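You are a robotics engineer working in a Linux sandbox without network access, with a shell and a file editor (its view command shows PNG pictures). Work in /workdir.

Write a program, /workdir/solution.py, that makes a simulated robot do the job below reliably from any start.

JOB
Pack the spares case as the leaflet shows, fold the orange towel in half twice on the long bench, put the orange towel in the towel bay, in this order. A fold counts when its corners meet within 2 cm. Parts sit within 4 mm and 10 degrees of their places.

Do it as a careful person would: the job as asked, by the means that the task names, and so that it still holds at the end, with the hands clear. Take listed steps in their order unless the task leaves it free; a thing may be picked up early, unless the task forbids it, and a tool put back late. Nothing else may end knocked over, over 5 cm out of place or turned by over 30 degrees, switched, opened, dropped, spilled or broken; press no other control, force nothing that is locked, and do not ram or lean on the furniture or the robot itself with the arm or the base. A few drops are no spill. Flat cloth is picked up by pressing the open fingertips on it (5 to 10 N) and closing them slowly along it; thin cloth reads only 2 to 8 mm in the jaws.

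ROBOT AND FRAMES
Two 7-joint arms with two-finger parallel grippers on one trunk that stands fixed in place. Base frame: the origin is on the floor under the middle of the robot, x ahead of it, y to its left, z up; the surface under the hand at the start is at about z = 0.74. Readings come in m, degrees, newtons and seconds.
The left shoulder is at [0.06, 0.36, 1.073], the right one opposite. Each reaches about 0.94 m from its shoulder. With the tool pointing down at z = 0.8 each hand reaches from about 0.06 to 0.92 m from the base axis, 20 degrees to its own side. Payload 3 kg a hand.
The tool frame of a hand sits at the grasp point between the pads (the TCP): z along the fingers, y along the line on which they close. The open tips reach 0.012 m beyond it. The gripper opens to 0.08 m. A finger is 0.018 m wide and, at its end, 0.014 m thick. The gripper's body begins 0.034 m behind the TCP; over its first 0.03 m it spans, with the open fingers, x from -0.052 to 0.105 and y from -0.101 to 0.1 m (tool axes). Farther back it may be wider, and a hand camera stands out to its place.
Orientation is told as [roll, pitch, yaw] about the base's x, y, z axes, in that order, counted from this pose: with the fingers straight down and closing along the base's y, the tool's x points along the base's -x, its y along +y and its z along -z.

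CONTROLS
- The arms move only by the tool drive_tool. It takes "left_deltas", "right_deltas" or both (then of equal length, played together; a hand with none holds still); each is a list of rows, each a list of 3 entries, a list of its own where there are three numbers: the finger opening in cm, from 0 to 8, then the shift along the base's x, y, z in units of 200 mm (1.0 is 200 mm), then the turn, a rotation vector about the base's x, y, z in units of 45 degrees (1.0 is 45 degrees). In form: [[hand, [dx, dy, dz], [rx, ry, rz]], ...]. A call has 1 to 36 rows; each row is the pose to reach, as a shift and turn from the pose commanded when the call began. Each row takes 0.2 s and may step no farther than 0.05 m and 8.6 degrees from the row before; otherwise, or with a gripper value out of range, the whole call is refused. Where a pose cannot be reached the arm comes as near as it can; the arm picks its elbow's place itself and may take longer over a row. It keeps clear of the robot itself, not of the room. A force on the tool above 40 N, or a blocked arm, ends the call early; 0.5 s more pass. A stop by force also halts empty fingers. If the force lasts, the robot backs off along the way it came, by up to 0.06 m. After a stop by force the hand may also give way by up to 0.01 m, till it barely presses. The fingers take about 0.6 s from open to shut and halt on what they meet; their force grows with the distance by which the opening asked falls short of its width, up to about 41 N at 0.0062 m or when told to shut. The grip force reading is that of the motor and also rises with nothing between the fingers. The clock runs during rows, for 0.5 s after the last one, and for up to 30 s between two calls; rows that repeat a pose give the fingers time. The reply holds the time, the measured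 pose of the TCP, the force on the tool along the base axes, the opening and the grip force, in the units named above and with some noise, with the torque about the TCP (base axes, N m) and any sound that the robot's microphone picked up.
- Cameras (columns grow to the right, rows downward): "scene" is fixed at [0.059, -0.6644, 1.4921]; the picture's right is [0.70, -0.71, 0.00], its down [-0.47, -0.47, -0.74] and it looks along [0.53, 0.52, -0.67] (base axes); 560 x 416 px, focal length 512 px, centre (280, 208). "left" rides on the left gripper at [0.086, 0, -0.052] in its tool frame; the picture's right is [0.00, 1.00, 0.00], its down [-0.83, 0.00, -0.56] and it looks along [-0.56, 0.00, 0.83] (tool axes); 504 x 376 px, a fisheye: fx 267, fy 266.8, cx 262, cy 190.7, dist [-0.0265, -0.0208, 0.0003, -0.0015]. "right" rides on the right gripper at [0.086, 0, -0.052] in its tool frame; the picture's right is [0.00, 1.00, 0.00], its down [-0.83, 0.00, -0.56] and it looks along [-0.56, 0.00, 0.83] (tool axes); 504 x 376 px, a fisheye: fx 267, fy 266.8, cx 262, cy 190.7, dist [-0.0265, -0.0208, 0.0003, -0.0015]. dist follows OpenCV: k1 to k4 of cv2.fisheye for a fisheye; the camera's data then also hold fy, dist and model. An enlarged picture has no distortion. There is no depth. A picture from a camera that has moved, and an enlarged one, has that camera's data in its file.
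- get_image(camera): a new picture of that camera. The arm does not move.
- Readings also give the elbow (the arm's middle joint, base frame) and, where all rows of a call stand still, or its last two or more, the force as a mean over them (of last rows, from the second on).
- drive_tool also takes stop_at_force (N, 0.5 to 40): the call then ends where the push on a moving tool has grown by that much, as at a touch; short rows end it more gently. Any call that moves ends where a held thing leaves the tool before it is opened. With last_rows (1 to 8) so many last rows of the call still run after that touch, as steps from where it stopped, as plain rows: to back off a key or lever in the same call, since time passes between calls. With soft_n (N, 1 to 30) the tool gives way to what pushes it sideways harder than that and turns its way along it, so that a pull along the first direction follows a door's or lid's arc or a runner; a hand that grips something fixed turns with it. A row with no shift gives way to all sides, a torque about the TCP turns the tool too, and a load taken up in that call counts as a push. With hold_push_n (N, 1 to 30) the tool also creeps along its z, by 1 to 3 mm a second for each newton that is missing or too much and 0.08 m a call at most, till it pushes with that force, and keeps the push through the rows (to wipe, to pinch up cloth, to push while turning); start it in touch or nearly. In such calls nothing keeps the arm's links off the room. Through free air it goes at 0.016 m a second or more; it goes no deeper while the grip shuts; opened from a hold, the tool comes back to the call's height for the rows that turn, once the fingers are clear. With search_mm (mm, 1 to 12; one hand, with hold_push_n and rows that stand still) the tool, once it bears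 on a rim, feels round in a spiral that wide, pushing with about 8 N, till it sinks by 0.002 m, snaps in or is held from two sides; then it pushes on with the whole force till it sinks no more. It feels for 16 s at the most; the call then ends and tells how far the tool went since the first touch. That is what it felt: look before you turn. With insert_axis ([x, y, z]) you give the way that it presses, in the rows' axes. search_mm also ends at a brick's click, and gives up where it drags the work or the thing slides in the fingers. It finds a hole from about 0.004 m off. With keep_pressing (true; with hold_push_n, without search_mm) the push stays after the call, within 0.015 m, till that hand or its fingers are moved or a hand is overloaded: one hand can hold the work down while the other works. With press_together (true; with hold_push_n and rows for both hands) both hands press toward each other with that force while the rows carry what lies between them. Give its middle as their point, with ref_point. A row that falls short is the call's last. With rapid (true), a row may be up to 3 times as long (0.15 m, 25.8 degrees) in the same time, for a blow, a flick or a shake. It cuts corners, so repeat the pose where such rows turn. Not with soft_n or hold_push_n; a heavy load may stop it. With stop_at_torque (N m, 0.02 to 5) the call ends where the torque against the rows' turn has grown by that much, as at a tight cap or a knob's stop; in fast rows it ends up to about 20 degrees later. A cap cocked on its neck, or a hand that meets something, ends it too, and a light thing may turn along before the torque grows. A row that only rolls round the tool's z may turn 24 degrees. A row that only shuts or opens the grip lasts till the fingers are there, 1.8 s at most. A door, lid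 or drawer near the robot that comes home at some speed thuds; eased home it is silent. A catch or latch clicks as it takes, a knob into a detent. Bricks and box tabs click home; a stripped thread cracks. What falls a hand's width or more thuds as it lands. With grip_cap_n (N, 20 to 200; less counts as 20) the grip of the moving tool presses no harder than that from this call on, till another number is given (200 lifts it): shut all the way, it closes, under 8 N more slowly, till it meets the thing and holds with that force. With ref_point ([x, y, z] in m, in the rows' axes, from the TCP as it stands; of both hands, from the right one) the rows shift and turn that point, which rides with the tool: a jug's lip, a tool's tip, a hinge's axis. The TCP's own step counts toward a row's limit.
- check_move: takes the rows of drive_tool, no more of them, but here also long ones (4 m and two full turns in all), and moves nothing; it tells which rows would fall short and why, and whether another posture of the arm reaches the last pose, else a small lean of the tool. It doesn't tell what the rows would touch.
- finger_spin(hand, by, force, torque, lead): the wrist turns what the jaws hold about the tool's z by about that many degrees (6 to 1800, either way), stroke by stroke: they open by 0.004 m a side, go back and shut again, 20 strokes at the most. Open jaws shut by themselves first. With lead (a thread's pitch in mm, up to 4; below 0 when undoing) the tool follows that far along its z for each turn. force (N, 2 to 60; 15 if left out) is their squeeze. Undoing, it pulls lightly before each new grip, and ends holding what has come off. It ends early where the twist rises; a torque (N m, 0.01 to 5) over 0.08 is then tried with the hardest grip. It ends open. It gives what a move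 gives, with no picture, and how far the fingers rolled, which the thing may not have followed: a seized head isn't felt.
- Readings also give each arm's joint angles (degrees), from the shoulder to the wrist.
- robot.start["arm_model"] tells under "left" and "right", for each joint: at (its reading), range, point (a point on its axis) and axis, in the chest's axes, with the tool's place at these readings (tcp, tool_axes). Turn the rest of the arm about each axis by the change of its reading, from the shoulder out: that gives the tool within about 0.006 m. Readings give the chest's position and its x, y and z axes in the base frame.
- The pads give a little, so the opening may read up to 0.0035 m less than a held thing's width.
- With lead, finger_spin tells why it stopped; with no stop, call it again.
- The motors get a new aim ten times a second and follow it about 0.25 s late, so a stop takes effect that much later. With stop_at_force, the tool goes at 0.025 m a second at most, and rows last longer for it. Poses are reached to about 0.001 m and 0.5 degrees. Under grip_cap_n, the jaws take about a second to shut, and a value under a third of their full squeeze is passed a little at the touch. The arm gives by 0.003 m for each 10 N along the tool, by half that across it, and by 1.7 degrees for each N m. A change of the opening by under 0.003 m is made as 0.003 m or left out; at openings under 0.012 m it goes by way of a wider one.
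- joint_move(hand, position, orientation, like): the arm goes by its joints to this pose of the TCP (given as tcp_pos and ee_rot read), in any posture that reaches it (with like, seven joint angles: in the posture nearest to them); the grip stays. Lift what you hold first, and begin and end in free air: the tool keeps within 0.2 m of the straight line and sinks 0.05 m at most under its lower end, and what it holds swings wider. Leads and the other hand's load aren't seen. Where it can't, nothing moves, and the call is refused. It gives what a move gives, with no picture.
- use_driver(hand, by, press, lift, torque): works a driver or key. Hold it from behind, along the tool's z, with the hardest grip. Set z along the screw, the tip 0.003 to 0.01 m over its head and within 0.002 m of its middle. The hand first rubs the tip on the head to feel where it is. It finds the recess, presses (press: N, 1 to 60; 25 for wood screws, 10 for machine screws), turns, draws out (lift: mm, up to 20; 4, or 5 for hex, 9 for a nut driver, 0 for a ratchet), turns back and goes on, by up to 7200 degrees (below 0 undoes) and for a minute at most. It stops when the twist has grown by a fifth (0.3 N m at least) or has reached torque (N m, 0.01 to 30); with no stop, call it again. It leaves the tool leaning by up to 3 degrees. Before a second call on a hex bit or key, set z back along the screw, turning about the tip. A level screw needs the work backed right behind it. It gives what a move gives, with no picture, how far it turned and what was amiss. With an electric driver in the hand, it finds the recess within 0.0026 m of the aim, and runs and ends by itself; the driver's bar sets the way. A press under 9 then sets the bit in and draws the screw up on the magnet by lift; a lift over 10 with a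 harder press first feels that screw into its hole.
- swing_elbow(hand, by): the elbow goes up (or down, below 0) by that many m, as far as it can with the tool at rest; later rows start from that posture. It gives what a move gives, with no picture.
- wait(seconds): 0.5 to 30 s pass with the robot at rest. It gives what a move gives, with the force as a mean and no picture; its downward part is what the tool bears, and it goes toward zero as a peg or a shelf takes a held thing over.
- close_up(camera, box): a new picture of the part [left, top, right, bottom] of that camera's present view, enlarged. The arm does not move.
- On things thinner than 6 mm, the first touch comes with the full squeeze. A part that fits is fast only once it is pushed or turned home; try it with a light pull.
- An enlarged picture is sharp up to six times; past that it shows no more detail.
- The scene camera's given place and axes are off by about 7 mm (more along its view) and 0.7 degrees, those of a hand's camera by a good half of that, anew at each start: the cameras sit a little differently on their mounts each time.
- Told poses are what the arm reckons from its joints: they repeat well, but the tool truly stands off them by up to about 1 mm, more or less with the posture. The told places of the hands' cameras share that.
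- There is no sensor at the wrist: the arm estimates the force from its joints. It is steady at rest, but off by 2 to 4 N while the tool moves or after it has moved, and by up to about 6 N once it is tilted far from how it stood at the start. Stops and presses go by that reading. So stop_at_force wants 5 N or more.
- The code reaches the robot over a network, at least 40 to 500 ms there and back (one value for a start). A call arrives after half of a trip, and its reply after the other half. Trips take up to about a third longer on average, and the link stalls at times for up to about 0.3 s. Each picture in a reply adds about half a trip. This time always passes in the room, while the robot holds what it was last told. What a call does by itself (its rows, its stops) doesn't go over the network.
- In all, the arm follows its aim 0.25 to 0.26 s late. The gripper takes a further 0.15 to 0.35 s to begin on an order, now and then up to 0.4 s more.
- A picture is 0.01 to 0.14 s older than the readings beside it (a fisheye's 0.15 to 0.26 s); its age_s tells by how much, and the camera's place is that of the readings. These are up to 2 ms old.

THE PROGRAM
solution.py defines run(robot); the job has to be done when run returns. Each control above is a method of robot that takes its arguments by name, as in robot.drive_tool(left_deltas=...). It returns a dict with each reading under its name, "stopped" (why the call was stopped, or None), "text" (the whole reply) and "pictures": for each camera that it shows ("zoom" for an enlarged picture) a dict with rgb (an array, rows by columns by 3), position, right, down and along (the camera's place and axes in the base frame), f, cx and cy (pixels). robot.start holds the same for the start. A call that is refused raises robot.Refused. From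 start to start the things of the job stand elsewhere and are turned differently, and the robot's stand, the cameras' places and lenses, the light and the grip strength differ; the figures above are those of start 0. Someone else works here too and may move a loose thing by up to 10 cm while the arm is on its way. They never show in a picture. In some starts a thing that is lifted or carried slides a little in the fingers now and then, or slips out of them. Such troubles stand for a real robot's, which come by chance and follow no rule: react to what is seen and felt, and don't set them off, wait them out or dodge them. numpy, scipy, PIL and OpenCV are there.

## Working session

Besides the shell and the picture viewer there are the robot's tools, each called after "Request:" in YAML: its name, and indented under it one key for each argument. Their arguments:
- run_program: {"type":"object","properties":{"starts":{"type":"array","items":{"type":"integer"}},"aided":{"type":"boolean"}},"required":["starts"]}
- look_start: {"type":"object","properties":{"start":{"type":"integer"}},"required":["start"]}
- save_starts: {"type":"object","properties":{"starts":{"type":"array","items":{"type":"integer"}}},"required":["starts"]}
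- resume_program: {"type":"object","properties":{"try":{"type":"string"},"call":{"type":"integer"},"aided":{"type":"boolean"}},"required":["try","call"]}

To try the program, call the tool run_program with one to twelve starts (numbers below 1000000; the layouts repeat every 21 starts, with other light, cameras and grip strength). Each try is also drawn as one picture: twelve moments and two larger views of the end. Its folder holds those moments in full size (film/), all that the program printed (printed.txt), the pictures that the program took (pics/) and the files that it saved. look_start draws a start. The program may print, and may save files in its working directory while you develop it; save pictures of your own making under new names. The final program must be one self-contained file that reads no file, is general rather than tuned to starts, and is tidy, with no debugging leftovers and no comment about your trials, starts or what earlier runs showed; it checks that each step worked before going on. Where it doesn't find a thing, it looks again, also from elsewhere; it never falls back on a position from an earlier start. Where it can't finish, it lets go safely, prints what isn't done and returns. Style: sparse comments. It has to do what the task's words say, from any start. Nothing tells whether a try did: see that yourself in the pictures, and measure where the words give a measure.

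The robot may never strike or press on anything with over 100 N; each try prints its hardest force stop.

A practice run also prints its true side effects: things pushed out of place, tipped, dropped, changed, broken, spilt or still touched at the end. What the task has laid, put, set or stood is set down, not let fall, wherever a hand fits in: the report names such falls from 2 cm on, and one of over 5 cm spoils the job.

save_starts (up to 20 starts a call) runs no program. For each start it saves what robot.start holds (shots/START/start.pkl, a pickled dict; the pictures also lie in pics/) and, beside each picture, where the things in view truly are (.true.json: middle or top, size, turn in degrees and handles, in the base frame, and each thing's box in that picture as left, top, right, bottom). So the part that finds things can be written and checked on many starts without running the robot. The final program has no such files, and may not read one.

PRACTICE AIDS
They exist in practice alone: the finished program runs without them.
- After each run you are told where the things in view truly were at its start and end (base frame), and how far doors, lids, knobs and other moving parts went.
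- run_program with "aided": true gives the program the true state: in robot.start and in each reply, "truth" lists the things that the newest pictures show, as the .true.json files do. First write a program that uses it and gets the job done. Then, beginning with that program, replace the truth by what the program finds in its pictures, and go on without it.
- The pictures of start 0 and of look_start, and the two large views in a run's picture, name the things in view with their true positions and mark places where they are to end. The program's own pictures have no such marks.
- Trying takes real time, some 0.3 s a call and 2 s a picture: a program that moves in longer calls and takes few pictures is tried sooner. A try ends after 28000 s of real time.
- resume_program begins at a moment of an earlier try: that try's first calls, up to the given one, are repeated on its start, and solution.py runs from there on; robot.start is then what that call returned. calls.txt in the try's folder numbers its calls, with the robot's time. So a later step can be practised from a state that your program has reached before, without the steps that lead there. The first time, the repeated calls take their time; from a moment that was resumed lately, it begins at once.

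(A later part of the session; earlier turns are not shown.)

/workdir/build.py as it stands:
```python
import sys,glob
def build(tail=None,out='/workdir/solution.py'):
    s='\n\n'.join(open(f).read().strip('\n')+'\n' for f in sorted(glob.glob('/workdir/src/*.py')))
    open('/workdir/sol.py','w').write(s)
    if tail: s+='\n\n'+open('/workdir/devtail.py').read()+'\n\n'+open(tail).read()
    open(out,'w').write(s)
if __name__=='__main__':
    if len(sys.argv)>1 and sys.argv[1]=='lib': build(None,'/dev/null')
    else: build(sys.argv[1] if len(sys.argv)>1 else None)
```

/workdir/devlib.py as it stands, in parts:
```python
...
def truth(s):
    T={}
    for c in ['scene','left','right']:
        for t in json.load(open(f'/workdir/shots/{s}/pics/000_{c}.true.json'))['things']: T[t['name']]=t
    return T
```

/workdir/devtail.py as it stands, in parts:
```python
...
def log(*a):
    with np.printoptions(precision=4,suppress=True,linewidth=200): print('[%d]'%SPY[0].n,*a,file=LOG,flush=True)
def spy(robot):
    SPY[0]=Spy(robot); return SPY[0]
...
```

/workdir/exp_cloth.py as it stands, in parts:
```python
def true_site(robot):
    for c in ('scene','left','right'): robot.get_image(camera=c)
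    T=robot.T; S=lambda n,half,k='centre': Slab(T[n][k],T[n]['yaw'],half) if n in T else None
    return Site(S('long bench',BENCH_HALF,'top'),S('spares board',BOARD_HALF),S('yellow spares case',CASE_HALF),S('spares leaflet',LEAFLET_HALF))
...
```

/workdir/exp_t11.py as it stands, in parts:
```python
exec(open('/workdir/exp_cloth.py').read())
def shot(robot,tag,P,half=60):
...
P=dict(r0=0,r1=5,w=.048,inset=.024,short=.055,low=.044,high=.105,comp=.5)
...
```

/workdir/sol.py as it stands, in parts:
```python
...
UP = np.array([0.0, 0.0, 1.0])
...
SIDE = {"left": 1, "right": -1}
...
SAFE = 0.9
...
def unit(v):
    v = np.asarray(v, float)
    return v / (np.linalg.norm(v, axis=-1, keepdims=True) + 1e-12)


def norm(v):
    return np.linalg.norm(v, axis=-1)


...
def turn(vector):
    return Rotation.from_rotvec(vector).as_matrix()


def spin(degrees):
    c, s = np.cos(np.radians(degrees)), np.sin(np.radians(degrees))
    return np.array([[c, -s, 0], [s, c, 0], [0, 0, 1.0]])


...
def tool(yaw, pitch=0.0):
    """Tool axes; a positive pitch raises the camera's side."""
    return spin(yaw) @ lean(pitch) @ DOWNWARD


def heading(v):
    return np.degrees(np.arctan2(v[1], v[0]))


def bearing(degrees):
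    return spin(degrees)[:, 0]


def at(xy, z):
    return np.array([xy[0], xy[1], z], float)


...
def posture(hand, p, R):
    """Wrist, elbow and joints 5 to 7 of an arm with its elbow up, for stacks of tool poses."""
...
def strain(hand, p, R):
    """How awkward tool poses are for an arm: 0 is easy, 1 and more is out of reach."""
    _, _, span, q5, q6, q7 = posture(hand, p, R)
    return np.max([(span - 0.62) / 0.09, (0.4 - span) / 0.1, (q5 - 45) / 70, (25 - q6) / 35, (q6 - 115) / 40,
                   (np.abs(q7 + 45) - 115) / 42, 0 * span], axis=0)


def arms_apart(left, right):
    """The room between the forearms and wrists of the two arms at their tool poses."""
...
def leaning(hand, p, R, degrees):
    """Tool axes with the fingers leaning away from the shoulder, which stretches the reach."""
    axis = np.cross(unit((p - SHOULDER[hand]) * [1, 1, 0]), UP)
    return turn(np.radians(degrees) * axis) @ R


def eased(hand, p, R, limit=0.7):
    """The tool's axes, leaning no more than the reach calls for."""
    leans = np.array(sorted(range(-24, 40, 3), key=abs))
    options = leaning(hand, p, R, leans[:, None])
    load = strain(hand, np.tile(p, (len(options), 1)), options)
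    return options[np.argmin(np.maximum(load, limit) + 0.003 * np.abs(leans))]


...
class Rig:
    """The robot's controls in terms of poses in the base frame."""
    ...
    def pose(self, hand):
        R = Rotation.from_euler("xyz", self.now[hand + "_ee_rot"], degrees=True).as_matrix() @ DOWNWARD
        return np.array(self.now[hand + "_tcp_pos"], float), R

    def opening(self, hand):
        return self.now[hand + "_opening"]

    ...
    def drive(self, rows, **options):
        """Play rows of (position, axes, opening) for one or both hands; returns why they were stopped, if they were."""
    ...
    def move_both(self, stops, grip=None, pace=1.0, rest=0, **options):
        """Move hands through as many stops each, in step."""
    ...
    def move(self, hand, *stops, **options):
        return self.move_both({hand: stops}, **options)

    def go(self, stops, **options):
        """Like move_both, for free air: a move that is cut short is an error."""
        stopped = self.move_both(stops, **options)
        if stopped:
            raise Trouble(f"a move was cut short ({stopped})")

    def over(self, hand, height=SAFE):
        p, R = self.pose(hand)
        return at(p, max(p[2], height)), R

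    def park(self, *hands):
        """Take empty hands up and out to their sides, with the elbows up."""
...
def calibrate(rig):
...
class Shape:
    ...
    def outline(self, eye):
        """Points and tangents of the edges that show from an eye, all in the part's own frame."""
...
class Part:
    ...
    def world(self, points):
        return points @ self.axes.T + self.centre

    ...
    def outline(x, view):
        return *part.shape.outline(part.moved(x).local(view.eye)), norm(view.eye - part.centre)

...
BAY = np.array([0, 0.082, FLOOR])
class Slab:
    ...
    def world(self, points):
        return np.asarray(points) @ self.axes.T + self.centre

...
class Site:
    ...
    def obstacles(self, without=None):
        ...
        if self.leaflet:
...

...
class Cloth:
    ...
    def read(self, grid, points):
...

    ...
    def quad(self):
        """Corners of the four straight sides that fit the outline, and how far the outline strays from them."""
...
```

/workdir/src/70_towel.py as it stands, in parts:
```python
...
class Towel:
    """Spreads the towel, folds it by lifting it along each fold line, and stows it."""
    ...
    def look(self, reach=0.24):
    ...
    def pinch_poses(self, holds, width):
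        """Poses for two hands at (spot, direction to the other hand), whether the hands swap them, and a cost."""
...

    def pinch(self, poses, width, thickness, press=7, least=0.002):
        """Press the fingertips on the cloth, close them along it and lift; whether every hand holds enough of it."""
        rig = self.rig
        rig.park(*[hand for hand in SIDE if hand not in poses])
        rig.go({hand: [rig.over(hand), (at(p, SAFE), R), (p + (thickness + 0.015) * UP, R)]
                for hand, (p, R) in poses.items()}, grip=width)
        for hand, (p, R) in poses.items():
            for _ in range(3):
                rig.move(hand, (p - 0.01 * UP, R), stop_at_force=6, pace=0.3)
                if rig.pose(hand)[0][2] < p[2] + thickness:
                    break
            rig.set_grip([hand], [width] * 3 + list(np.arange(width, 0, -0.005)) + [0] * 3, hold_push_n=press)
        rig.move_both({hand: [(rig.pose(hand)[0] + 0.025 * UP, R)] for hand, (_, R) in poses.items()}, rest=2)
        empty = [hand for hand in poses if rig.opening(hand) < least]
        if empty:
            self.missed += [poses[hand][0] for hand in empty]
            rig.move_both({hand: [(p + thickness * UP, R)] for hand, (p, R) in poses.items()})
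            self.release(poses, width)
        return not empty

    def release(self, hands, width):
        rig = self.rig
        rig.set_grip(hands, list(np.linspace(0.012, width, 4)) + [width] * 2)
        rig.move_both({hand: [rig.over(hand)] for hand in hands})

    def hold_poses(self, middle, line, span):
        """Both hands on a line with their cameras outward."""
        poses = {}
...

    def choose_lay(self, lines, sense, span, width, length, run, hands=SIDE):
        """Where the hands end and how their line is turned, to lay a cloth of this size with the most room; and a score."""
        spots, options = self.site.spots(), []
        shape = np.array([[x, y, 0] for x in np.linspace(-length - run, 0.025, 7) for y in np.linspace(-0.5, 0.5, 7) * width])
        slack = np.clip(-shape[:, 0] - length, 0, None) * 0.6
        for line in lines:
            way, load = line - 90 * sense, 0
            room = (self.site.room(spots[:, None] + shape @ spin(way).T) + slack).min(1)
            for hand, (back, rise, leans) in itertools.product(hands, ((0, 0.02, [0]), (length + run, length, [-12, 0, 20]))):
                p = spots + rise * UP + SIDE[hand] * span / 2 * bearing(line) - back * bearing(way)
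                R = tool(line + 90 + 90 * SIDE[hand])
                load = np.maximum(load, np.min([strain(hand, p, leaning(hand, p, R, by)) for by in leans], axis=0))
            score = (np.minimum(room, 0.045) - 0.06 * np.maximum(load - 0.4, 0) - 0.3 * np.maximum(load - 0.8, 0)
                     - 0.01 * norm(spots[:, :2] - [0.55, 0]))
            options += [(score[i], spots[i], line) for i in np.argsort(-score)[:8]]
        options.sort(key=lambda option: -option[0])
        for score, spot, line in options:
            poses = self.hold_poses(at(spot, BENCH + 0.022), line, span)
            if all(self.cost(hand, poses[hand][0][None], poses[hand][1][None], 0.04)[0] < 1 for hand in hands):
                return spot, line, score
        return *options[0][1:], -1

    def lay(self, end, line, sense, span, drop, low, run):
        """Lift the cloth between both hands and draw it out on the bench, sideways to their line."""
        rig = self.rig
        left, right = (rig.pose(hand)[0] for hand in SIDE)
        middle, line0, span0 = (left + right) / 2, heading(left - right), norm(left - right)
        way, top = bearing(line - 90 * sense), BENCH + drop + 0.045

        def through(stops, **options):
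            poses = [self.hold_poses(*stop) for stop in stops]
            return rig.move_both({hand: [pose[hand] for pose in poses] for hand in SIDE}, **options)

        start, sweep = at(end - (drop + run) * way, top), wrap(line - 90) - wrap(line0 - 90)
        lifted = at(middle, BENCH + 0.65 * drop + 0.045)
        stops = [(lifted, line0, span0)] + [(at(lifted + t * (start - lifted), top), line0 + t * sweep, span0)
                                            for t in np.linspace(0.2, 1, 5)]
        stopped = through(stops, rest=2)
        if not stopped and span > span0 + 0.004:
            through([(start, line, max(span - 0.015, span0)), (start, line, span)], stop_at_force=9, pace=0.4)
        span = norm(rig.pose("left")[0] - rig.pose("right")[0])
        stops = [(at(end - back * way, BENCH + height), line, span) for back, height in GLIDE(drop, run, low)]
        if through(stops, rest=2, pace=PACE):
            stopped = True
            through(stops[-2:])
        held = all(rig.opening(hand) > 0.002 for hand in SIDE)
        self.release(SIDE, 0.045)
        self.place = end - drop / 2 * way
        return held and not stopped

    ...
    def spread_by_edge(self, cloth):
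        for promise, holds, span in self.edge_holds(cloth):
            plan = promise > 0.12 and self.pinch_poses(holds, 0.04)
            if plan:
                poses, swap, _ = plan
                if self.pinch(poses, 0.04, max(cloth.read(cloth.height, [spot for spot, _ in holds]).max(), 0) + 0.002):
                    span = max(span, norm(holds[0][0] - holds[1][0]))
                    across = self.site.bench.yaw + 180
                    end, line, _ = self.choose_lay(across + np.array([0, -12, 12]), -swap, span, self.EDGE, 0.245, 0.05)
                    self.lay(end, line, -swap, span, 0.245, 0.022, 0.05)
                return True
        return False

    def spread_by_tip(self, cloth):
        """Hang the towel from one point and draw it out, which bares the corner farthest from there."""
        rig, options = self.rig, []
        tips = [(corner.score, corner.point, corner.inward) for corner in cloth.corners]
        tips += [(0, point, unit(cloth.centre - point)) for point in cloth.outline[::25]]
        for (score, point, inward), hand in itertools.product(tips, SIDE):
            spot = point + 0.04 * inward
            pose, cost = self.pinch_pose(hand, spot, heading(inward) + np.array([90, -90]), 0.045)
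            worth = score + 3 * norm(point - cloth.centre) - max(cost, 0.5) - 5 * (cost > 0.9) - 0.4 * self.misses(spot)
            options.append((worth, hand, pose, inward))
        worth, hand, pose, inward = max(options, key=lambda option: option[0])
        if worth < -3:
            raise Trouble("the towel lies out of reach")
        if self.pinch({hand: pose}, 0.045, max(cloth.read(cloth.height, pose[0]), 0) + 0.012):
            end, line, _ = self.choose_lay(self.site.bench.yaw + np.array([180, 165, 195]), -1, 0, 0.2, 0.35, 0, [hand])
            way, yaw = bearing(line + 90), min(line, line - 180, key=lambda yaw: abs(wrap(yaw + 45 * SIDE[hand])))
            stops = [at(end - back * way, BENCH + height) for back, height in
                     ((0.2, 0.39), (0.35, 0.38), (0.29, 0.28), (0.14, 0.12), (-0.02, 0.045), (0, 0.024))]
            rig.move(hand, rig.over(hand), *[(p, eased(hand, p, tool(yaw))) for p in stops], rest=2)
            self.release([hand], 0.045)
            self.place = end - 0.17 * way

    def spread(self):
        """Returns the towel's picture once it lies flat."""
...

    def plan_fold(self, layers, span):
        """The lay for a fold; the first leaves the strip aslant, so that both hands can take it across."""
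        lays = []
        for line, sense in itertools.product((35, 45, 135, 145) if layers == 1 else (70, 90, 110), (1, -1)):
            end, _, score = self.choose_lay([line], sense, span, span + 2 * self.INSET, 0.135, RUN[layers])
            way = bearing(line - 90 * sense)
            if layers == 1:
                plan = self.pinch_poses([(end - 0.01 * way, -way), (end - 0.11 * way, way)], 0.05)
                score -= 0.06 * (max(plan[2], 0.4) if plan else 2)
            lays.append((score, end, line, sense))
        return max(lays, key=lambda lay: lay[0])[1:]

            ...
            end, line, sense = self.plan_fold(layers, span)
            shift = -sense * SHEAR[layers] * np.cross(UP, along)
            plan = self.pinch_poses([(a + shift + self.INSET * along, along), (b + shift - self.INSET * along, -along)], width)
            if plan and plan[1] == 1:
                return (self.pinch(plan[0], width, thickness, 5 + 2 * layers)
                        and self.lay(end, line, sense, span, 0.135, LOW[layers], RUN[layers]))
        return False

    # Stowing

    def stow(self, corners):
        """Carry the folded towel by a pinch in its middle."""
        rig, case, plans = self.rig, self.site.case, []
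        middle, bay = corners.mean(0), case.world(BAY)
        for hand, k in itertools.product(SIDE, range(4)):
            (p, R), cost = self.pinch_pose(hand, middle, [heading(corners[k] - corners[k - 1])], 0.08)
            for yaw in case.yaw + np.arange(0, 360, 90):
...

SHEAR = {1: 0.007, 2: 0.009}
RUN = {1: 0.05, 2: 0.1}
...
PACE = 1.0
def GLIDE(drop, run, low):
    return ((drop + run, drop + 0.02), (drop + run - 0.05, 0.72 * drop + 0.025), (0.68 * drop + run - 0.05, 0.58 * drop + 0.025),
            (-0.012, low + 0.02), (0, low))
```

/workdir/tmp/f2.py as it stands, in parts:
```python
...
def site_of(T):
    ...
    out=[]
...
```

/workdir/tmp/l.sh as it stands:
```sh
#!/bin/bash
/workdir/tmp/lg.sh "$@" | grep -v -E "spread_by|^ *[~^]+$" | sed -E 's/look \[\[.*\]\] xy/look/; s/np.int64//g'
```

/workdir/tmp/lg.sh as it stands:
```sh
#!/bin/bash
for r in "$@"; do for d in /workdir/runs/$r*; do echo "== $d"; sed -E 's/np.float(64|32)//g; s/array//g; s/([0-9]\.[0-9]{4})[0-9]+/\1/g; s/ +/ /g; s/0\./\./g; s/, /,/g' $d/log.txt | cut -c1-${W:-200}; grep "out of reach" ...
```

View /workdir/tmp/m.png

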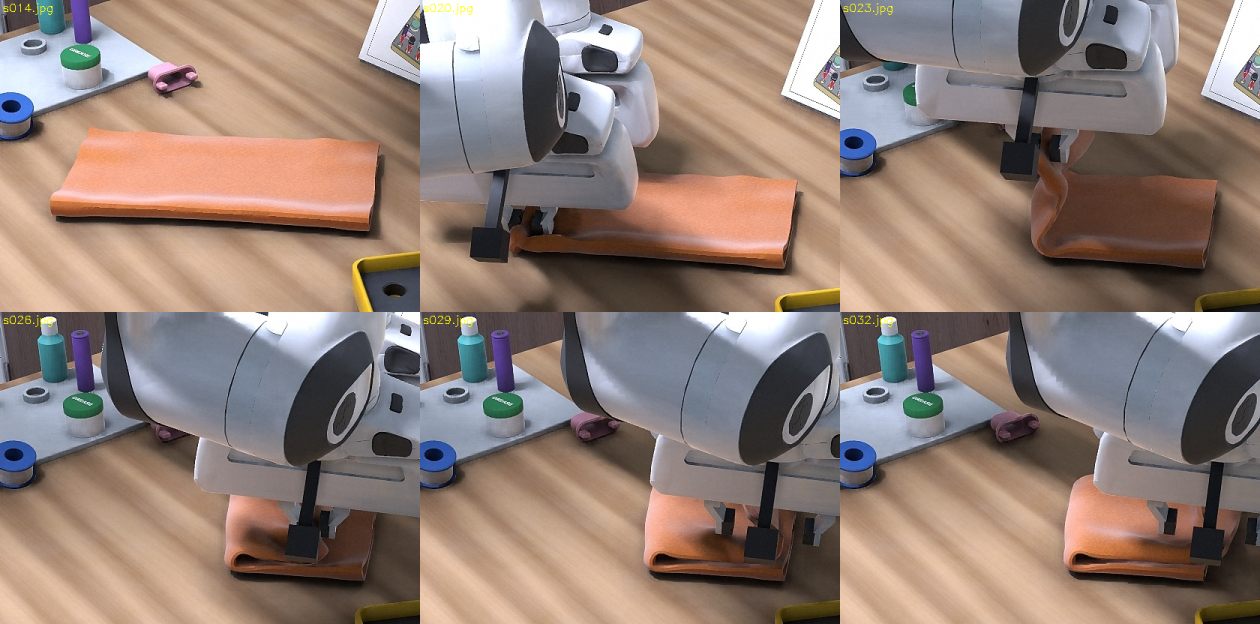

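```bash
cd /workdir; grep -c "out of reach" runs/028_start9/drive.txt; python3 - <<'E'
s=open('src/70_towel.py').read()
a=s.index('    def pinch(self'); b=s.index('    def release(')
s=s[:a]+'''    def pinch(self, poses, width, thickness, press=7, least=0.002, toward=np.zeros(3)):
        """Press the fingertips on the cloth, close them along it and lift; whether every hand holds enough of it.

        With a direction, the hands follow as they close, so that the fingers on that side stay where they are.
        """
        rig = self.rig
        rig.park(*[hand for hand in SIDE if hand not in poses])
        rig.go({hand: [rig.over(hand), (at(p, SAFE), eased(hand, at(p, SAFE), R)), (p + (thickness + 0.015) * UP, R)]
                for hand, (p, R) in poses.items()}, grip=width)
        for hand, (p, R) in poses.items():
            for _ in range(3):
                rig.move(hand, (p - 0.015 * UP, R), stop_at_force=6, pace=0.3)
                if rig.pose(hand)[0][2] < p[2] + thickness:
                    break
        openings = np.r_[[width] * 3, np.arange(width, 0, -0.005), [0] * 3]
        shifts = np.minimum(width - np.r_[width, openings[:-1]], width - 0.01) / 2
        rig.drive({hand: [(rig.pose(hand)[0] + shift * toward, R, g) for g, shift in zip(openings, shifts)]
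                   for hand, (_, R) in poses.items()}, hold_push_n=press)
        rig.move_both({hand: [(rig.pose(hand)[0] + 0.025 * UP, R)] for hand, (_, R) in poses.items()}, grip=0, rest=2)
        empty = [hand for hand in poses if rig.opening(hand) < least]
        if empty:
            self.missed += [poses[hand][0] for hand in empty]
            rig.move_both({hand: [(p + thickness * UP, R)] for hand, (p, R) in poses.items()})
            self.release(poses, width)
        return not empty

'''+s[b:]
a=s.index('    def plan_fold('); b=s.index('    # Stowing')
s=s[:a]+'''    def end_poses(self, middle, way, span, roll):
        """Both hands across the strip, their wrists leaning outward, and toward its way by roll."""
        across = np.cross(UP, way) * np.sign(way[0])
        return {hand: (middle + side * span / 2 * across,
                       turn(np.radians(roll) * np.cross(UP, way)) @ tool(heading(-side * across), -12))
                for hand, side in SIDE.items()}

    def end_cost(self, near, far, span):
        """The cost of turning one end of a strip over onto the other."""
        way = unit(far - near)
        cost = 0
        for middle, roll in ((near + 0.018 * UP, P["r0"]), ((near + far) / 2 + 0.11 * UP, 5), (far + 0.02 * way + 0.045 * UP, P["r1"])):
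            poses = self.end_poses(middle, way, span, roll)
            cost = max(cost, 0.85 - arms_apart(*poses.values()) / 0.1,
                       *[self.cost(hand, p[None], R[None], 0.06)[0] for hand, (p, R) in poses.items()])
        return cost

    def fold_once(self, cloth):
        """Pinch the fold line at both ends, lift, and lay the doubled cloth down as a strip that points at the robot."""
        corners, _ = cloth.quad()
        middles = [cloth.outline[norm(cloth.outline - end).argmin()] for end in (corners + np.roll(corners, -1, axis=0)) / 2]
        span, lays = self.EDGE - 2 * self.INSET, []
        for line, sense in itertools.product((15, 25, 35, 145, 155, 165), (1, -1)):
            for score, end, _ in self.lay_options([line], sense, span, self.EDGE, 0.135, 0.05)[:40:4]:
                ends = [end - 0.035 * bearing(line - 90 * sense) + k * self.EDGE / 2 * bearing(line) for k in (1, -1)]
                lays.append((score - 0.08 * max(min(self.end_cost(*ends[::k], 0.09) for k in (1, -1)), 0.4), end, line, sense))
        _, end, line, sense = max(lays, key=lambda lay: lay[0])
        for pair in sorted([middles[::2], middles[1::2]], key=lambda pair: abs(pair[0][0] - pair[1][0])):
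            a, b = sorted(pair, key=lambda point: -point[1])
            along = unit(b - a)
            shift = -sense * P["shear"] * np.cross(UP, along)
            plan = self.pinch_poses([(a + shift + self.INSET * along, along), (b + shift - self.INSET * along, -along)], 0.04)
            if plan and plan[1] == 1:
                return self.pinch(plan[0], 0.04, self.LAYER) and self.lay(end, line, sense, 0, 0.135, 0.035, 0.05)
        return False

    def fold_again(self, cloth):
        """Take the strip by the corners of one end, lay them on those of the other, and wipe the nipped edge flat."""
        rig = self.rig
        corners, _ = cloth.quad()
        middles = (corners + np.roll(corners, -1, axis=0)) / 2
        sides, ends = sorted([middles[::2], middles[1::2]], key=lambda pair: norm(pair[0] - pair[1]))
        span = norm(sides[0] - sides[1]) - 2 * P["side"]
        near, far = min((ends, ends[::-1]), key=lambda pair: self.end_cost(*pair, span))
        way = unit(far - near)
        poses = self.end_poses(near + P["inset"] * way + 0.018 * UP, way, span, P["r0"])
        if self.end_cost(near, far, span) > 1 or not self.pinch(poses, P["w"], 2 * self.LAYER, 9, 0.0065, way):
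            return False
        start, end = (rig.pose("left")[0] + rig.pose("right")[0]) / 2, far - P["short"] * way + P["low"] * UP
        arc = [self.end_poses(start + (0.3 - 0.3 * np.cos(np.pi * t) + 0.4 * t) * (end - start) + 0.062 * np.sin(np.pi * t) * UP,
                              way, span, P["r0"] + t * (P["r1"] - P["r0"])) for t in np.linspace(0, 1, 7)[1:]]
        stopped = rig.move_both({hand: [stop[hand] for stop in arc] for hand in SIDE}, rest=1)
        wipe = zip([0, 0.002, 0.008, 0.014, 0.02, 0.026, 0.03, 0.03], [0.014, 0.026, 0.038, 0.05] + [0.06] * 4)
        wipe = list(wipe) + [(shift, 0.06) for shift in np.arange(0.04, P["wipe"], 0.01)]
        stopped = rig.drive({hand: [(p + shift * way, R, g) for shift, g in wipe] for hand, (p, R) in arc[-1].items()}) or stopped
        rig.move_both({hand: [(rig.pose(hand)[0] + 0.06 * UP, R)] for hand, (_, R) in arc[-1].items()})
        self.place = far - 0.07 * way
        return not stopped

'''+s[b:]
a=s.index('SHEAR = {')
s=s[:a]+'''P = dict(shear=0.009, r0=-10, r1=15, w=0.05, inset=0.012, side=0.024, short=0.045, low=0.044, wipe=0.085)
'''
s=s.replace('''in GLIDE(drop, run, low)]''','''in (
            (drop + run, drop + 0.02), (drop + run - 0.05, 0.72 * drop + 0.025), (0.68 * drop + run - 0.05, 0.58 * drop + 0.025),
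            (-0.012, low + 0.02), (0, low))]''').replace(", pace=PACE","")
a=s.index('    def choose_lay('); b=s.index('    def lay(')
s=s[:a]+'''    def lay_options(self, lines, sense, span, width, length, run, hands=SIDE):
        """Ways to lay a cloth of this size, the roomiest first: a score, where the hands end and the heading of their line."""
        spots, options = self.site.spots(), []
        shape = np.array([[x, y, 0] for x in np.linspace(-length - run, 0.025, 7) for y in np.linspace(-0.5, 0.5, 7) * width])
        slack = np.clip(-shape[:, 0] - length, 0, None) * 0.6
        for line in lines:
            way, load = line - 90 * sense, 0
            room = (self.site.room(spots[:, None] + shape @ spin(way).T) + slack).min(1)
            for hand, (back, rise, leans) in itertools.product(hands, ((0, 0.02, [0]), (length + run, length, [-12, 0, 20]))):
                p = spots + rise * UP + SIDE[hand] * span / 2 * bearing(line) - back * bearing(way)
                R = tool(line + 90 + 90 * SIDE[hand])
                load = np.maximum(load, np.min([strain(hand, p, leaning(hand, p, R, by)) for by in leans], axis=0))
            score = (np.minimum(room, 0.045) - 0.06 * np.maximum(load - 0.4, 0) - 0.3 * np.maximum(load - 0.8, 0)
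                     - 0.01 * norm(spots[:, :2] - [0.55, 0]))
            for i in np.argsort(-score)[:40]:
                poses = self.hold_poses(spots[i] + 0.022 * UP, line, span)
                cost = max(self.cost(hand, poses[hand][0][None], poses[hand][1][None], 0.04)[0] for hand in hands)
                options.append((score[i] - (cost > 1), spots[i], line))
        return sorted(options, key=lambda option: -option[0])

'''+s[b:]
s=s.replace("end, line, _ = self.choose_lay(across + np.array([0, -12, 12]), -swap, span, self.EDGE, 0.245, 0.05)","_, end, line = self.lay_options(across + np.array([0, -12, 12]), -swap, span, self.EDGE, 0.245, 0.05)[0]")
s=s.replace("end, line, _ = self.choose_lay(self.site.bench.yaw + np.array([180, 165, 195]), -1, 0, 0.2, 0.35, 0, [hand])","_, end, line = self.lay_options(self.site.bench.yaw + np.array([180, 165, 195]), -1, 0, 0.2, 0.35, 0, [hand])[0]")
open('src/70_towel.py','w').write(s)
s=open('exp_cloth.py').read().replace("'fold')","'fold_once','fold_again','stow')")
open('exp_cloth.py','w').write(s)
E
cat > exp_t8.py <<'E'
exec(open('/workdir/exp_cloth.py').read())
def run(robot):
    robot=spy(robot); rig=Rig(robot); calibrate(rig); rig.park('left','right'); site=true_site(robot)
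    tw=Towel(rig,site,np.array(robot.T['orange towel']['centre']))
    try:
        c=tw.spread()
        tw.fold_once(c); c=tw.look(.2)
        tw.fold_again(c); c=tw.look(.16); q,s=c.quad()
        tw.stow(q); log('bay',site.case.world(BAY),site.case.yaw); c=tw.look(.16)
    except Exception:
        import traceback; log(traceback.format_exc())
    log(time.time()-T0)
E
python3 build.py exp_t8.py; cd tmp; cat > f5.py <<'E'
from f2 import *
import time,itertools
for s in (9,17,15,4):
  T=truth(s); site=site_of(T); self=Towel(None,site,None); t=time.time(); span=.235; lays=[]
  for line, sense in itertools.product((15, 25, 35, 145, 155, 165), (1, -1)):
            for score, end, _ in self.lay_options([line], sense, span, self.EDGE, 0.135, 0.05)[:40:4]:
                ends = [end - 0.035 * bearing(line - 90 * sense) + k * self.EDGE / 2 * bearing(line) for k in (1, -1)]; c=min(self.end_cost(*ends[::k], 0.09) for k in (1, -1))
                lays.append((score - 0.08 * max(c, 0.4), score,c,end, line, sense))
  lays.sort(key=lambda l:-l[0]); print(lays[0],lays[10],round(time.time()-t,1))
E
python3 f5.py | sed -E 's/np.(float|int)64//g; s/array//g; s/([0-9]\.[0-9]{3})[0-9]+/\1/g; s/ +/ /g'
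```

```text
0
((-0.022), (0.044), (0.844), ([ 0.54 , -0.025, 0.74 ]), 15, 1) ((-0.030), (0.044), (0.935), ([0.51, 0.02, 0.74]), 25, -1) 6.1
((-0.036), (0.044), (1.009), ([ 0.555, -0.055, 0.74 ]), 165, 1) ((-0.059), (0.022), (1.025), ([ 0.51, -0.07, 0.74]), 15, -1) 5.5
((-0.073), (0.008), (1.026), ([ 0.54 , -0.055, 0.74 ]), 155, -1) ((-0.090), (0.013), (1.309), ([0.555, 0.095, 0.74 ]), 25, -1) 5.9
((-0.039), (0.032), (0.906), ([ 0.525, -0.01 , 0.74 ]), 165, -1) ((-0.065), (0.016), (1.022), ([0.54 , 0.005, 0.74 ]), 155, -1) 5.9
```

```bash
cd /workdir/tmp; cat > f6.py <<'E'
from f2 import *
T=truth(9); site=site_of(T); self=Towel(None,site,None); self.obstacles=self.obstacles[:1]
for y in (0,-.1):
 for roll in (-10,0,15):
  for x in (.38,.44,.5,.66,.72):
    o=[]
    for way in (1,-1):
      ps=self.end_poses(np.array([x,y,.77]),np.array([way*1.,0,0]),.09,roll)
      o+=[round(float(strain(h,*ps[h])),2) for h in SIDE]+[round(arms_apart(*ps.values()),3)]
    print(y,roll,x,o, np.round([posture('right',*ps['right'])[2:]],2))
E
python3 f6.py | sed -E 's/np.(float|int)64//g'
```

```text
0 -10 0.38 [0.62, 0.62, (-0.082), 0.12, 0.12, (0.038)] [[  0.39  48.86  20.77 -90.25]]
0 -10 0.44 [0.5, 0.5, (-0.088), 0.0, 0.0, (0.038)] [[  0.43  39.67  24.92 -86.77]]
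0 -10 0.5 [0.63, 0.63, (0.038), 0.0, 0.0, (0.038)] [[  0.48  32.69  29.79 -84.15]]
0 -10 0.66 [0.23, 0.23, (0.038), 0.0, 0.0, (0.038)] [[  0.61  21.12  46.71 -79.4 ]]
0 -10 0.72 [0.02, 0.02, (0.038), 0.52, 0.52, (0.038)] [[  0.67  18.27  55.86 -77.62]]
0 0 0.38 [0.47, 0.47, (0.035), 0.47, 0.47, (0.035)] [[   0.38   62.14    8.53 -100.34]]
0 0 0.44 [0.38, 0.38, (0.038), 0.38, 0.38, (0.038)] [[  0.41  47.63  11.8  -92.97]]
0 0 0.5 [0.25, 0.25, (0.038), 0.25, 0.25, (0.038)] [[  0.45  36.69  16.08 -87.66]]
0 0 0.66 [0.0, 0.0, (0.038), 0.0, 0.0, (0.038)] [[  0.58  20.82  31.76 -80.72]]
0 0 0.72 [0.18, 0.18, (0.038), 0.18, 0.18, (0.038)] [[  0.64  17.46  39.73 -79.15]]
0 15 0.38 [0.01, 0.01, (0.038), 0.86, 0.86, (-0.071)] [[  0.47 105.45   6.44  60.67]]
0 15 0.44 [0.0, 0.0, (0.038), 1.63, 1.63, (0.038)] [[  0.43 159.34   4.75  96.53]]
0 15 0.5 [0.0, 0.0, (0.038), 0.39, 0.39, (-0.106)] [[   0.53   62.51   11.37 -111.18]]
0 15 0.66 [0.1, 0.1, (0.038), 0.44, 0.44, (0.038)] [[  0.55  20.35   9.57 -81.88]]
0 15 0.72 [0.7, 0.7, (0.038), 0.24, 0.24, (0.038)] [[  0.6   15.34  16.71 -79.55]]
-0.1 -10 0.38 [0.94, 0.83, (-0.018), 0.06, 0.56, (0.038)] [[   0.34   51.88   19.92 -103.91]]
-0.1 -10 0.44 [0.69, 0.61, (-0.009), 0.0, 0.12, (0.038)] [[  0.39  41.05  23.79 -98.6 ]]
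-0.1 -10 0.5 [0.56, 0.58, (0.027), 0.0, 0.0, (0.038)] [[  0.44  33.18  28.47 -94.66]]
-0.1 -10 0.66 [0.09, 0.28, (0.038), 0.41, 0.0, (0.038)] [[  0.58  20.97  44.51 -87.95]]
-0.1 -10 0.72 [0.39, 0.09, (0.038), 0.98, 0.19, (0.038)] [[  0.64  18.15  52.62 -85.9 ]]
-0.1 0 0.38 [0.43, 0.58, (0.038), 0.43, 0.58, (0.038)] [[   0.34   75.8     9.22 -123.34]]
-0.1 0 0.44 [0.31, 0.38, (0.038), 0.31, 0.38, (0.038)] [[   0.37   58.13   11.65 -112.55]]
-0.1 0 0.5 [0.16, 0.28, (0.038), 0.16, 0.28, (0.038)] [[   0.41   44.05   15.24 -103.96]]
-0.1 0 0.66 [0.11, 0.0, (0.038), 0.11, 0.0, (0.038)] [[  0.55  23.55  29.69 -91.56]]
-0.1 0 0.72 [0.66, 0.0, (0.038), 0.66, 0.0, (0.038)] [[  0.61  19.53  36.95 -88.94]]
-0.1 15 0.38 [0.0, 0.47, (0.038), 0.55, 1.79, (-0.008)] [[   0.4   170.26    2.24 -221.31]]
-0.1 15 0.44 [0.0, 0.0, (0.038), 0.43, 1.33, (0.012)] [[   0.38  138.24    7.92 -188.5 ]]
-0.1 15 0.5 [0.0, 0.0, (0.038), 0.47, 0.6, (-0.017)] [[   0.47   71.13    4.08 -128.03]]
-0.1 15 0.66 [0.58, 0.0, (0.038), 0.29, 0.47, (0.038)] [[   0.52   38.71    8.57 -106.24]]
-0.1 15 0.72 [1.15, 0.38, (0.038), 0.27, 0.3, (0.038)] [[  0.57  26.82  14.46 -97.35]]
```

```bash
cd /workdir; sed -i 's/^P = dict.*/P = dict(shear=0.009, r0=-10, r1=-10, w=0.05, inset=0.012, side=0.024, short=0.045, low=0.042, wipe=0.085)/; s/0.11 \* UP, 5)/0.11 * UP, P["r0"])/' src/70_towel.py; python3 build.py exp_t8.py; cd tmp; python3 f5.py | sed -E 's/np.(float|int)64//g; s/array//g; s/([0-9]\.[0-9]{3})[0-9]+/\1/g; s/ +/ /g'
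cat > fc.py <<'E'
import sys,re,glob,numpy as np
from numpy import array
for d in sorted(sum([glob.glob('/workdir/runs/'+a+'*') for a in sys.argv[1:]],[])):
    L=open(d+'/log.txt').read().split('\n'); st=None; par=''; pin=''; n=0
    for l in L:
        l=l.split('] ',1)[-1]
        if l.startswith('par '): par=l[4:]
        if l.startswith('pinch'): pin=l[l.index('}')+1:]; n+=1
        if l.startswith('lay '): lay=[float(x) for x in re.findall(r'-?\d+\.?\d*',re.sub(r'np\.\w+64','',l))]; a=np.radians(lay[3]-90*lay[4]); o=array(lay[:3]); w=array([np.cos(a),np.sin(a),0])
        if l.startswith('F2 '): x=eval(l[3:]); o,w=array(x[0]),array(x[1])
        if l.split(' ')[0] in('fold_once','fold_again','stow'): st=l
        elif l.startswith('look') and st:
            C=array(eval(l[l.index('[['):l.index(']]')+2])); s=array([-w[1],w[0],0]); Q=np.c_[(C-o)@w,(C-o)@s,C[:,2]-.74]*1000
            one=st.startswith('fold_once')
            if not one: Q[:,1]*=np.sign(Q[:,1].mean()); Q=Q[np.argsort(Q[:,2])]
            else: Q=Q[np.lexsort((Q[:,2],Q[:,1]>0))]
            D=np.sort(np.linalg.norm(Q[:,None,:2]-Q[:,:2],axis=-1)[np.triu_indices(4,1)])
            if st.startswith('stow'): Q[:,:2]-=Q[0,:2]
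            print(d[-8:],st[-10:],' '.join('(%d %d %d)'%tuple(q) for q in Q),'MAX %d'%(D[1] if one else D[-1]),pin,'n%d'%n if one else '',par); st=None; n=0
        elif 'Trouble' in l or 'Error' in l: print(d[-8:],l[:200])
E
cd ..; cat >> exp_cloth.py <<'E'
_ec=Towel.end_cost
def _ec2(self,near,far,span):
    if sys._getframe(1).f_code.co_name=='fold_again': log('F2',[far.tolist(),unit(far-near).tolist()])
    return _ec(self,near,far,span)
Towel.end_cost=_ec2
E
python3 build.py exp_t8.py
```

```text
((0.007), (0.044), (0.467), ([ 0.54 , -0.025, 0.74 ]), 15, 1) ((0.006), (0.044), (0.467), ([0.54 , 0.065, 0.74 ]), 165, 1) 6.4
((-0.012), (0.044), (0.715), ([ 0.525, -0.07 , 0.74 ]), 165, 1) ((-0.027), (0.014), (0.530), ([ 0.495, -0.07 , 0.74 ]), 35, -1) 5.4
((-0.034), (0.039), (0.919), ([ 0.57 , -0.055, 0.74 ]), 145, -1) ((-0.052), (0.022), (0.947), ([ 0.555, -0.085, 0.74 ]), 145, -1) 5.9
((-0.001), (0.037), (0.488), ([0.51 , 0.005, 0.74 ]), 165, -1) ((-0.033), (0.003), (0.467), ([0.555, 0.08 , 0.74 ]), 165, 1) 6.0
```

Request:
run_program:
  starts: [7,9,17]
  aided: true

```text
start 7: the program ran to its end; ended at 215 s after 93 calls; force stops 0; side effects: none; picture: runs/029_start7/film.png
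truly, at the start (base frame, m): yellow spares case middle [0.571, -0.421, 0.755], turned -117.0 degrees; green grease pot middle [0.684, 0.308, 0.761], turned -99.0 degrees; orange seal pot middle [0.506, 0.265, 0.768], turned -94.0 degrees; blue line spool middle [0.422, 0.157, 0.761], turned 94.0 degrees; teal defog bottle middle [0.619, 0.189, 0.782], turned -141.0 degrees; marker beacon middle [0.703, 0.179, 0.779], turned -102.0 degrees; black valve stopper middle [0.46, 0.306, 0.763], turned -53.0 degrees; brass valve insert middle [0.567, 0.159, 0.76], turned -150.0 degrees; pink mouthpiece middle [0.479, 0.177, 0.767], turned -74.0 degrees; purple torch battery middle [0.644, 0.259, 0.78], turned 147.0 degrees; inflator nipple middle [0.528, 0.328, 0.761], turned -59.0 degrees; orange towel middle [0.635, -0.009, 0.758], its own corners [[0.614, -0.065, 0.743], [0.534, -0.005, 0.755], [0.586, 0.084, 0.752], [0.774, -0.081, 0.743]], 41% lying open; long bench top [0.749, -0.59, 0.74], turned -90.0 degrees; towel bay top [0.645, -0.457, 0.745], turned -117.0 degrees; spares board middle [0.556, 0.223, 0.748], turned -94.0 degrees
truly, at the end (base frame, m): yellow spares case middle [0.571, -0.421, 0.755], turned -117.0 degrees; green grease pot middle [0.684, 0.308, 0.761], turned -99.0 degrees; orange seal pot middle [0.506, 0.265, 0.768], turned -94.0 degrees; blue line spool middle [0.422, 0.157, 0.761], turned 94.0 degrees; teal defog bottle middle [0.619, 0.189, 0.782], turned -141.0 degrees; marker beacon middle [0.703, 0.179, 0.779], turned -102.0 degrees; black valve stopper middle [0.46, 0.306, 0.763], turned -53.0 degrees; brass valve insert middle [0.567, 0.159, 0.76], turned -150.0 degrees; pink mouthpiece middle [0.479, 0.177, 0.767], turned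 -74.0 degrees; purple torch battery middle [0.644, 0.259, 0.78], turned 147.0 degrees; inflator nipple middle [0.528, 0.328, 0.761], turned -59.0 degrees; orange towel middle [0.563, -0.002, 0.749], its own corners [[0.447, -0.086, 0.751], [0.697, -0.044, 0.75], [0.701, -0.041, 0.746], [0.456, -0.09, 0.749]], 45% lying open; long bench top [0.749, -0.59, 0.74], turned -90.0 degrees; towel bay top [0.645, -0.457, 0.745], turned -117.0 degrees; spares board middle [0.556, 0.223, 0.748], turned -94.0 degrees; spares leaflet middle [0.961, -0.053, 0.873], turned -78.0 degrees

start 9: the program ran to its end; ended at 373 s after 131 calls; force stops 0; side effects: none; picture: runs/029_start9/film.png
truly, at the start (base frame, m): yellow spares case middle [0.558, -0.391, 0.755], turned 151.0 degrees; green grease pot middle [0.566, 0.243, 0.764], turned -78.0 degrees; orange seal pot middle [0.381, 0.262, 0.768], turned 109.0 degrees; blue line spool middle [0.468, 0.208, 0.758], turned 162.0 degrees; teal defog bottle middle [0.602, 0.368, 0.782], turned -58.0 degrees; marker beacon middle [0.501, 0.358, 0.779], turned -4.0 degrees; black valve stopper middle [0.367, 0.369, 0.763], turned -6.0 degrees; brass valve insert middle [0.429, 0.359, 0.76], turned 31.0 degrees; pink mouthpiece middle [0.636, 0.189, 0.751], turned -3.0 degrees; purple torch battery middle [0.614, 0.323, 0.78], turned -50.0 degrees; inflator nipple middle [0.319, 0.325, 0.748], turned 18.0 degrees; orange towel middle [0.592, 0.026, 0.762], its own corners [[0.563, -0.016, 0.743], [0.512, 0.073, 0.743], [0.547, 0.085, 0.785], [0.673, -0.084, 0.743]], 29% lying open; long bench top [0.699, -0.54, 0.74], turned -90.0 degrees; towel bay top [0.519, -0.463, 0.745], turned 151.0 degrees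; spares board middle [0.498, 0.3, 0.748], turned -90.0 degrees
truly, at the end (base frame, m): yellow spares case middle [0.558, -0.391, 0.755], turned 151.0 degrees; green grease pot middle [0.566, 0.243, 0.764], turned -78.0 degrees; orange seal pot middle [0.381, 0.262, 0.768], turned 109.0 degrees; blue line spool middle [0.468, 0.208, 0.758], turned 162.0 degrees; teal defog bottle middle [0.602, 0.368, 0.782], turned -58.0 degrees; marker beacon middle [0.501, 0.358, 0.779], turned -4.0 degrees; black valve stopper middle [0.367, 0.369, 0.763], turned -6.0 degrees; brass valve insert middle [0.429, 0.359, 0.76], turned 31.0 degrees; pink mouthpiece middle [0.636, 0.189, 0.751], turned -3.0 degrees; purple torch battery middle [0.614, 0.323, 0.78], turned -50.0 degrees; inflator nipple middle [0.319, 0.325, 0.748], turned 18.0 degrees; orange towel middle [0.553, 0.013, 0.748], its own corners [[0.666, 0.107, 0.746], [0.66, 0.112, 0.756], [0.408, 0.031, 0.75], [0.405, 0.038, 0.743]], 48% lying open; long bench top [0.699, -0.54, 0.74], turned -90.0 degrees; towel bay top [0.519, -0.463, 0.745], turned 151.0 degrees; spares board middle [0.498, 0.3, 0.748], turned -90.0 degrees; spares leaflet middle [0.938, -0.09, 0.873], turned -83.0 degrees

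start 17: the program ran to its end; ended at 117 s after 49 calls; force stops 0; side effects: none; picture: runs/029_start17/film.png
truly, at the start (base frame, m): yellow spares case middle [0.527, -0.479, 0.755], turned -100.0 degrees; green grease pot middle [0.402, 0.141, 0.764], turned 11.0 degrees; orange seal pot middle [0.453, 0.178, 0.768], turned -90.0 degrees; blue line spool middle [0.378, 0.067, 0.761], turned 156.0 degrees; teal defog bottle middle [0.608, 0.199, 0.782], turned -67.0 degrees; marker beacon middle [0.52, 0.145, 0.779], turned -59.0 degrees; black valve stopper middle [0.399, 0.202, 0.763], turned -18.0 degrees; brass valve insert middle [0.688, 0.082, 0.751], turned 85.0 degrees; pink mouthpiece middle [0.509, 0.203, 0.767], turned 99.0 degrees; purple torch battery middle [0.701, 0.132, 0.749], turned -92.0 degrees; inflator nipple middle [0.493, 0.053, 0.761], turned 147.0 degrees; orange towel middle [0.62, -0.138, 0.761], its own corners [[0.596, -0.175, 0.743], [0.539, -0.09, 0.744], [0.56, -0.16, 0.799], [0.679, -0.238, 0.743]], 28% lying open; long bench top [0.699, -0.69, 0.74], turned -90.0 degrees; towel bay top [0.607, -0.494, 0.745], turned -100.0 degrees; spares board middle [0.505, 0.14, 0.748], turned -90.0 degrees
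truly, at the end (base frame, m): yellow spares case middle [0.527, -0.479, 0.755], turned -100.0 degrees; green grease pot middle [0.402, 0.141, 0.764], turned 11.0 degrees; orange seal pot middle [0.453, 0.178, 0.768], turned -90.0 degrees; blue line spool middle [0.378, 0.067, 0.761], turned 156.0 degrees; teal defog bottle middle [0.608, 0.199, 0.782], turned -67.0 degrees; marker beacon middle [0.52, 0.145, 0.779], turned -59.0 degrees; black valve stopper middle [0.399, 0.202, 0.763], turned -18.0 degrees; brass valve insert middle [0.688, 0.082, 0.751], turned 85.0 degrees; pink mouthpiece middle [0.509, 0.203, 0.767], turned 99.0 degrees; purple torch battery middle [0.701, 0.132, 0.749], turned -92.0 degrees; inflator nipple middle [0.493, 0.053, 0.761], turned 147.0 degrees; orange towel middle [0.562, -0.115, 0.752], its own corners [[0.642, -0.181, 0.748], [0.687, -0.142, 0.743], [0.581, -0.226, 0.743], [0.412, -0.147, 0.746]], 42% lying open; long bench top [0.699, -0.69, 0.74], turned -90.0 degrees; towel bay top [0.607, -0.494, 0.745], turned -100.0 degrees; spares leaflet middle [0.894, -0.111, 0.873], turned -89.0 degrees; spares board middle [0.505, 0.14, 0.748], turned -90.0 degrees
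```

```bash
cd /workdir; python3 tmp/fc.py 029; grep -c "out of reach\|limit at" runs/029*/drive.txt
```

```text
_start17     raise Trouble(f"a move was cut short ({stopped})")
_start17 <run_path>.Trouble: a move was cut short (out of reach)
9_start7 _once True (-98 -132 3) (-103 -127 7) (-86 140 8) (-79 147 11) MAX 10  True [0.0051, 0.0041] n3 
9_start7 gain False (-293 60 6) (-25 64 9) (-291 63 11) (-18 58 11) MAX 275  False [0.0496, 0.0496]  
9_start7 stow False (0 0 6) (249 1 9) (4 2 10) (257 -4 11) MAX 257  False [0.0799]  
9_start9 _once True (-94 -133 3) (-80 -146 9) (-95 142 3) (-104 131 11) MAX 18  True [0.0049, 0.0057] n5 
9_start9 gain False (-292 60 3) (-26 70 3) (-22 63 10) (-299 68 15) MAX 276  False [0.0505, 0.0502]  
9_start9 stow False (0 0 3) (-269 -8 6) (0 -7 10) (-265 -1 16) MAX 269  False [0.0799]  
runs/029_start17/drive.txt:1
runs/029_start7/drive.txt:0
runs/029_start9/drive.txt:3
```

```bash
cd /workdir; grep -h "out of reach" runs/029*/drive.txt | sed -E 's/, \[[-0-9., ]*\], 0\.[0-9]+, [0-9.]+,/,/g' | cut -c1-420; echo; tmp/l.sh 029_start7 | tail -12 | cut -c1-150; n=$(grep "fold_again" runs/029_start7/log.txt | tr -d '[' | cut -d] -f1); awk -v n=$n '$1>=n-8 && $1<=n' runs/029_start7/drive.txt | sed -E 's/, \[[-0-9., ]*\]\)/)/g' | cut -c1-330
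```

```text
49 116.8 [('l', 21, [0.4359, -0.0832, 0.9069], [-0.1, 0.2, 2.3], [21.4, 20.8, 28.9, 119.9, -14.4, 42.6, 61.7]), ('r', 21, [0.6367, -0.1481, 0.9004], [0.0, 0.0, 164.2], [-17.3, 30.3, 40.0, 111.8, -26.2, 47.2, -127.1])] {}  ['left hand out of reach, approached as far as the arm can: row 18 (row 18: the arm would meet the other arm; short by 0.036 m and 2.0 degrees)']
37 91.6 [('l', 5, [0.6461, 0.0033, 0.7997], [0.2, -8.2, -173.3], [162.4, -83.7, -104.7, 81.8, -73.6, 79.3, -112.6])] {'stop_at_force': 6}  ['left hand out of reach, approached as far as the arm can: row 1 (row 1: the arm would meet the other arm; short by 0.009 m and 0.0 degrees)']
38 92.6 [('l', 4, [0.6461, 0.0034, 0.7987], [0.2, -8.2, -173.3], [162.4, -83.7, -104.8, 81.8, -73.6, 79.2, -112.6])] {'stop_at_force': 6}  ['left hand out of reach, approached as far as the arm can: row 1 (row 1: the arm would meet the other arm; short by 0.013 m and 0.0 degrees)']
39 93.5 [('l', 4, [0.6461, 0.0035, 0.7987], [0.2, -8.2, -173.3], [162.4, -83.7, -104.8, 81.8, -73.6, 79.2, -112.6])] {'stop_at_force': 6}  ['left hand out of reach, approached as far as the arm can: row 1 (row 1: the arm would meet the other arm; short by 0.014 m and 0.0 degrees)']

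[65] quad [.278 .1363 .2835 .1397] .0099 .0387 [.0095 .011 .0155] [(.36),(.05),(.16),(.15)]
[65] F2 [[.4080,-.0355,.74],[-.9816,-.1909,.0]]
[73] pinch {'left': [.663,.06,.758],'right': [.68,-.028,.758]} False [.0496,.0496]
[73] fold_again False
[80] look [.0036 .0089 .2661 .2687 .2732 .2758] .51
[80] quad [.2768 .1376 .2845 .1395] .0071 .0389 [.0099 .0114 .0159] [(.08),(.17),(.16),(.17)]
[87] pinch {'right': [.564,-.003,.758]} False [.0799]
[87] stow False
[87] bay [ .6441 -.4582 .745 ] -117.0
[93] look [.005 .0098 .2454 .2499 .2535 .258 ] .45
[93] quad [.2684 .1085 .2649 .1369] .0147 .0329 [.0095 .0125 .0275] [(.38),(.42),(.12),(.21)]
[93] 509.9575
66 154.1 [('l', 15, [0.6629, 0.0598, 0.7845], [-10.2, -11.6, -77.0], [0.8, -0.6, 0.0], 0.0503, 0.0), ('r', 15, [0.6799, -0.0282, 0.785], [10.1, -12.0, 98.8], [-1.1, -0.1, -2.3], 0.05, 0.1)] {}  
67 156.1 [('l', 3, [0.664, 0.0603, 0.7603], [-10.1, -11.5, -77.0], [-0.1, 0.9, 0.4], 0.0503, 0.1)] {'stop_at_force': 6} stopped in row 3 (left hand): the force on the tool changed by as much as was asked; the commanded pose now lies on the row's line, as far along as the tool got 
68 158.1 [('r', 3, [0.6806, -0.0289, 0.7601], [10.0, -12.0, 98.8], [-3.3, -0.3, -1.3], 0.05, 0.0)] {'stop_at_force': 6} stopped in row 3 (right hand): the force on the tool changed by as much as was asked; the commanded pose now lies on the row's line, as far along as the tool got 
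69 167.0 [('l', 16, [0.6451, 0.0547, 0.7577], [-9.9, -11.9, -77.2], [4.0, 1.2, 8.6], 0.0078, 8.4), ('r', 16, [0.6611, -0.0302, 0.7574], [10.3, -11.6, 98.9], [-0.2, -0.5, 9.2], 0.0075, 13.4)] {'hold_push_n': 9}  
70 168.7 [('l', 3, [0.6435, 0.0548, 0.778], [-10.3, -11.7, -76.6], [0.2, -1.2, -1.7], 0.0075, 8.1), ('r', 3, [0.6585, -0.0305, 0.7749], [10.3, -12.0, 99.0], [-1.5, 1.6, -2.0], 0.0044, 26.8)] {}  
71 169.5 [('l', 1, [0.6634, 0.0596, 0.77], [-10.3, -11.7, -76.6], [0.0, -1.9, -1.4], 0.0075, 9.2), ('r', 1, [0.6803, -0.0278, 0.77], [10.4, -12.0, 99.0], [-4.2, 3.4, -1.2], 0.0044, 26.9)] {}  
72 172.6 [('l', 6, [0.6631, 0.0604, 0.7693], [-10.3, -11.7, -76.9], [0.3, -0.4, -1.6], 0.0496, 0.0), ('r', 6, [0.6797, -0.0292, 0.77], [10.3, -12.0, 98.9], [-1.9, 1.8, -2.5], 0.0496, 0.0)] {}  
73 173.8 [('l', 3, [0.6632, 0.0607, 0.8999], [-10.3, -11.6, -76.8], [0.3, -0.1, -1.0], 0.0496, 0.0), ('r', 3, [0.6808, -0.0289, 0.8995], [10.3, -11.6, 98.8], [-2.0, 0.1, -1.9], 0.0496, 0.0)] {}  
```

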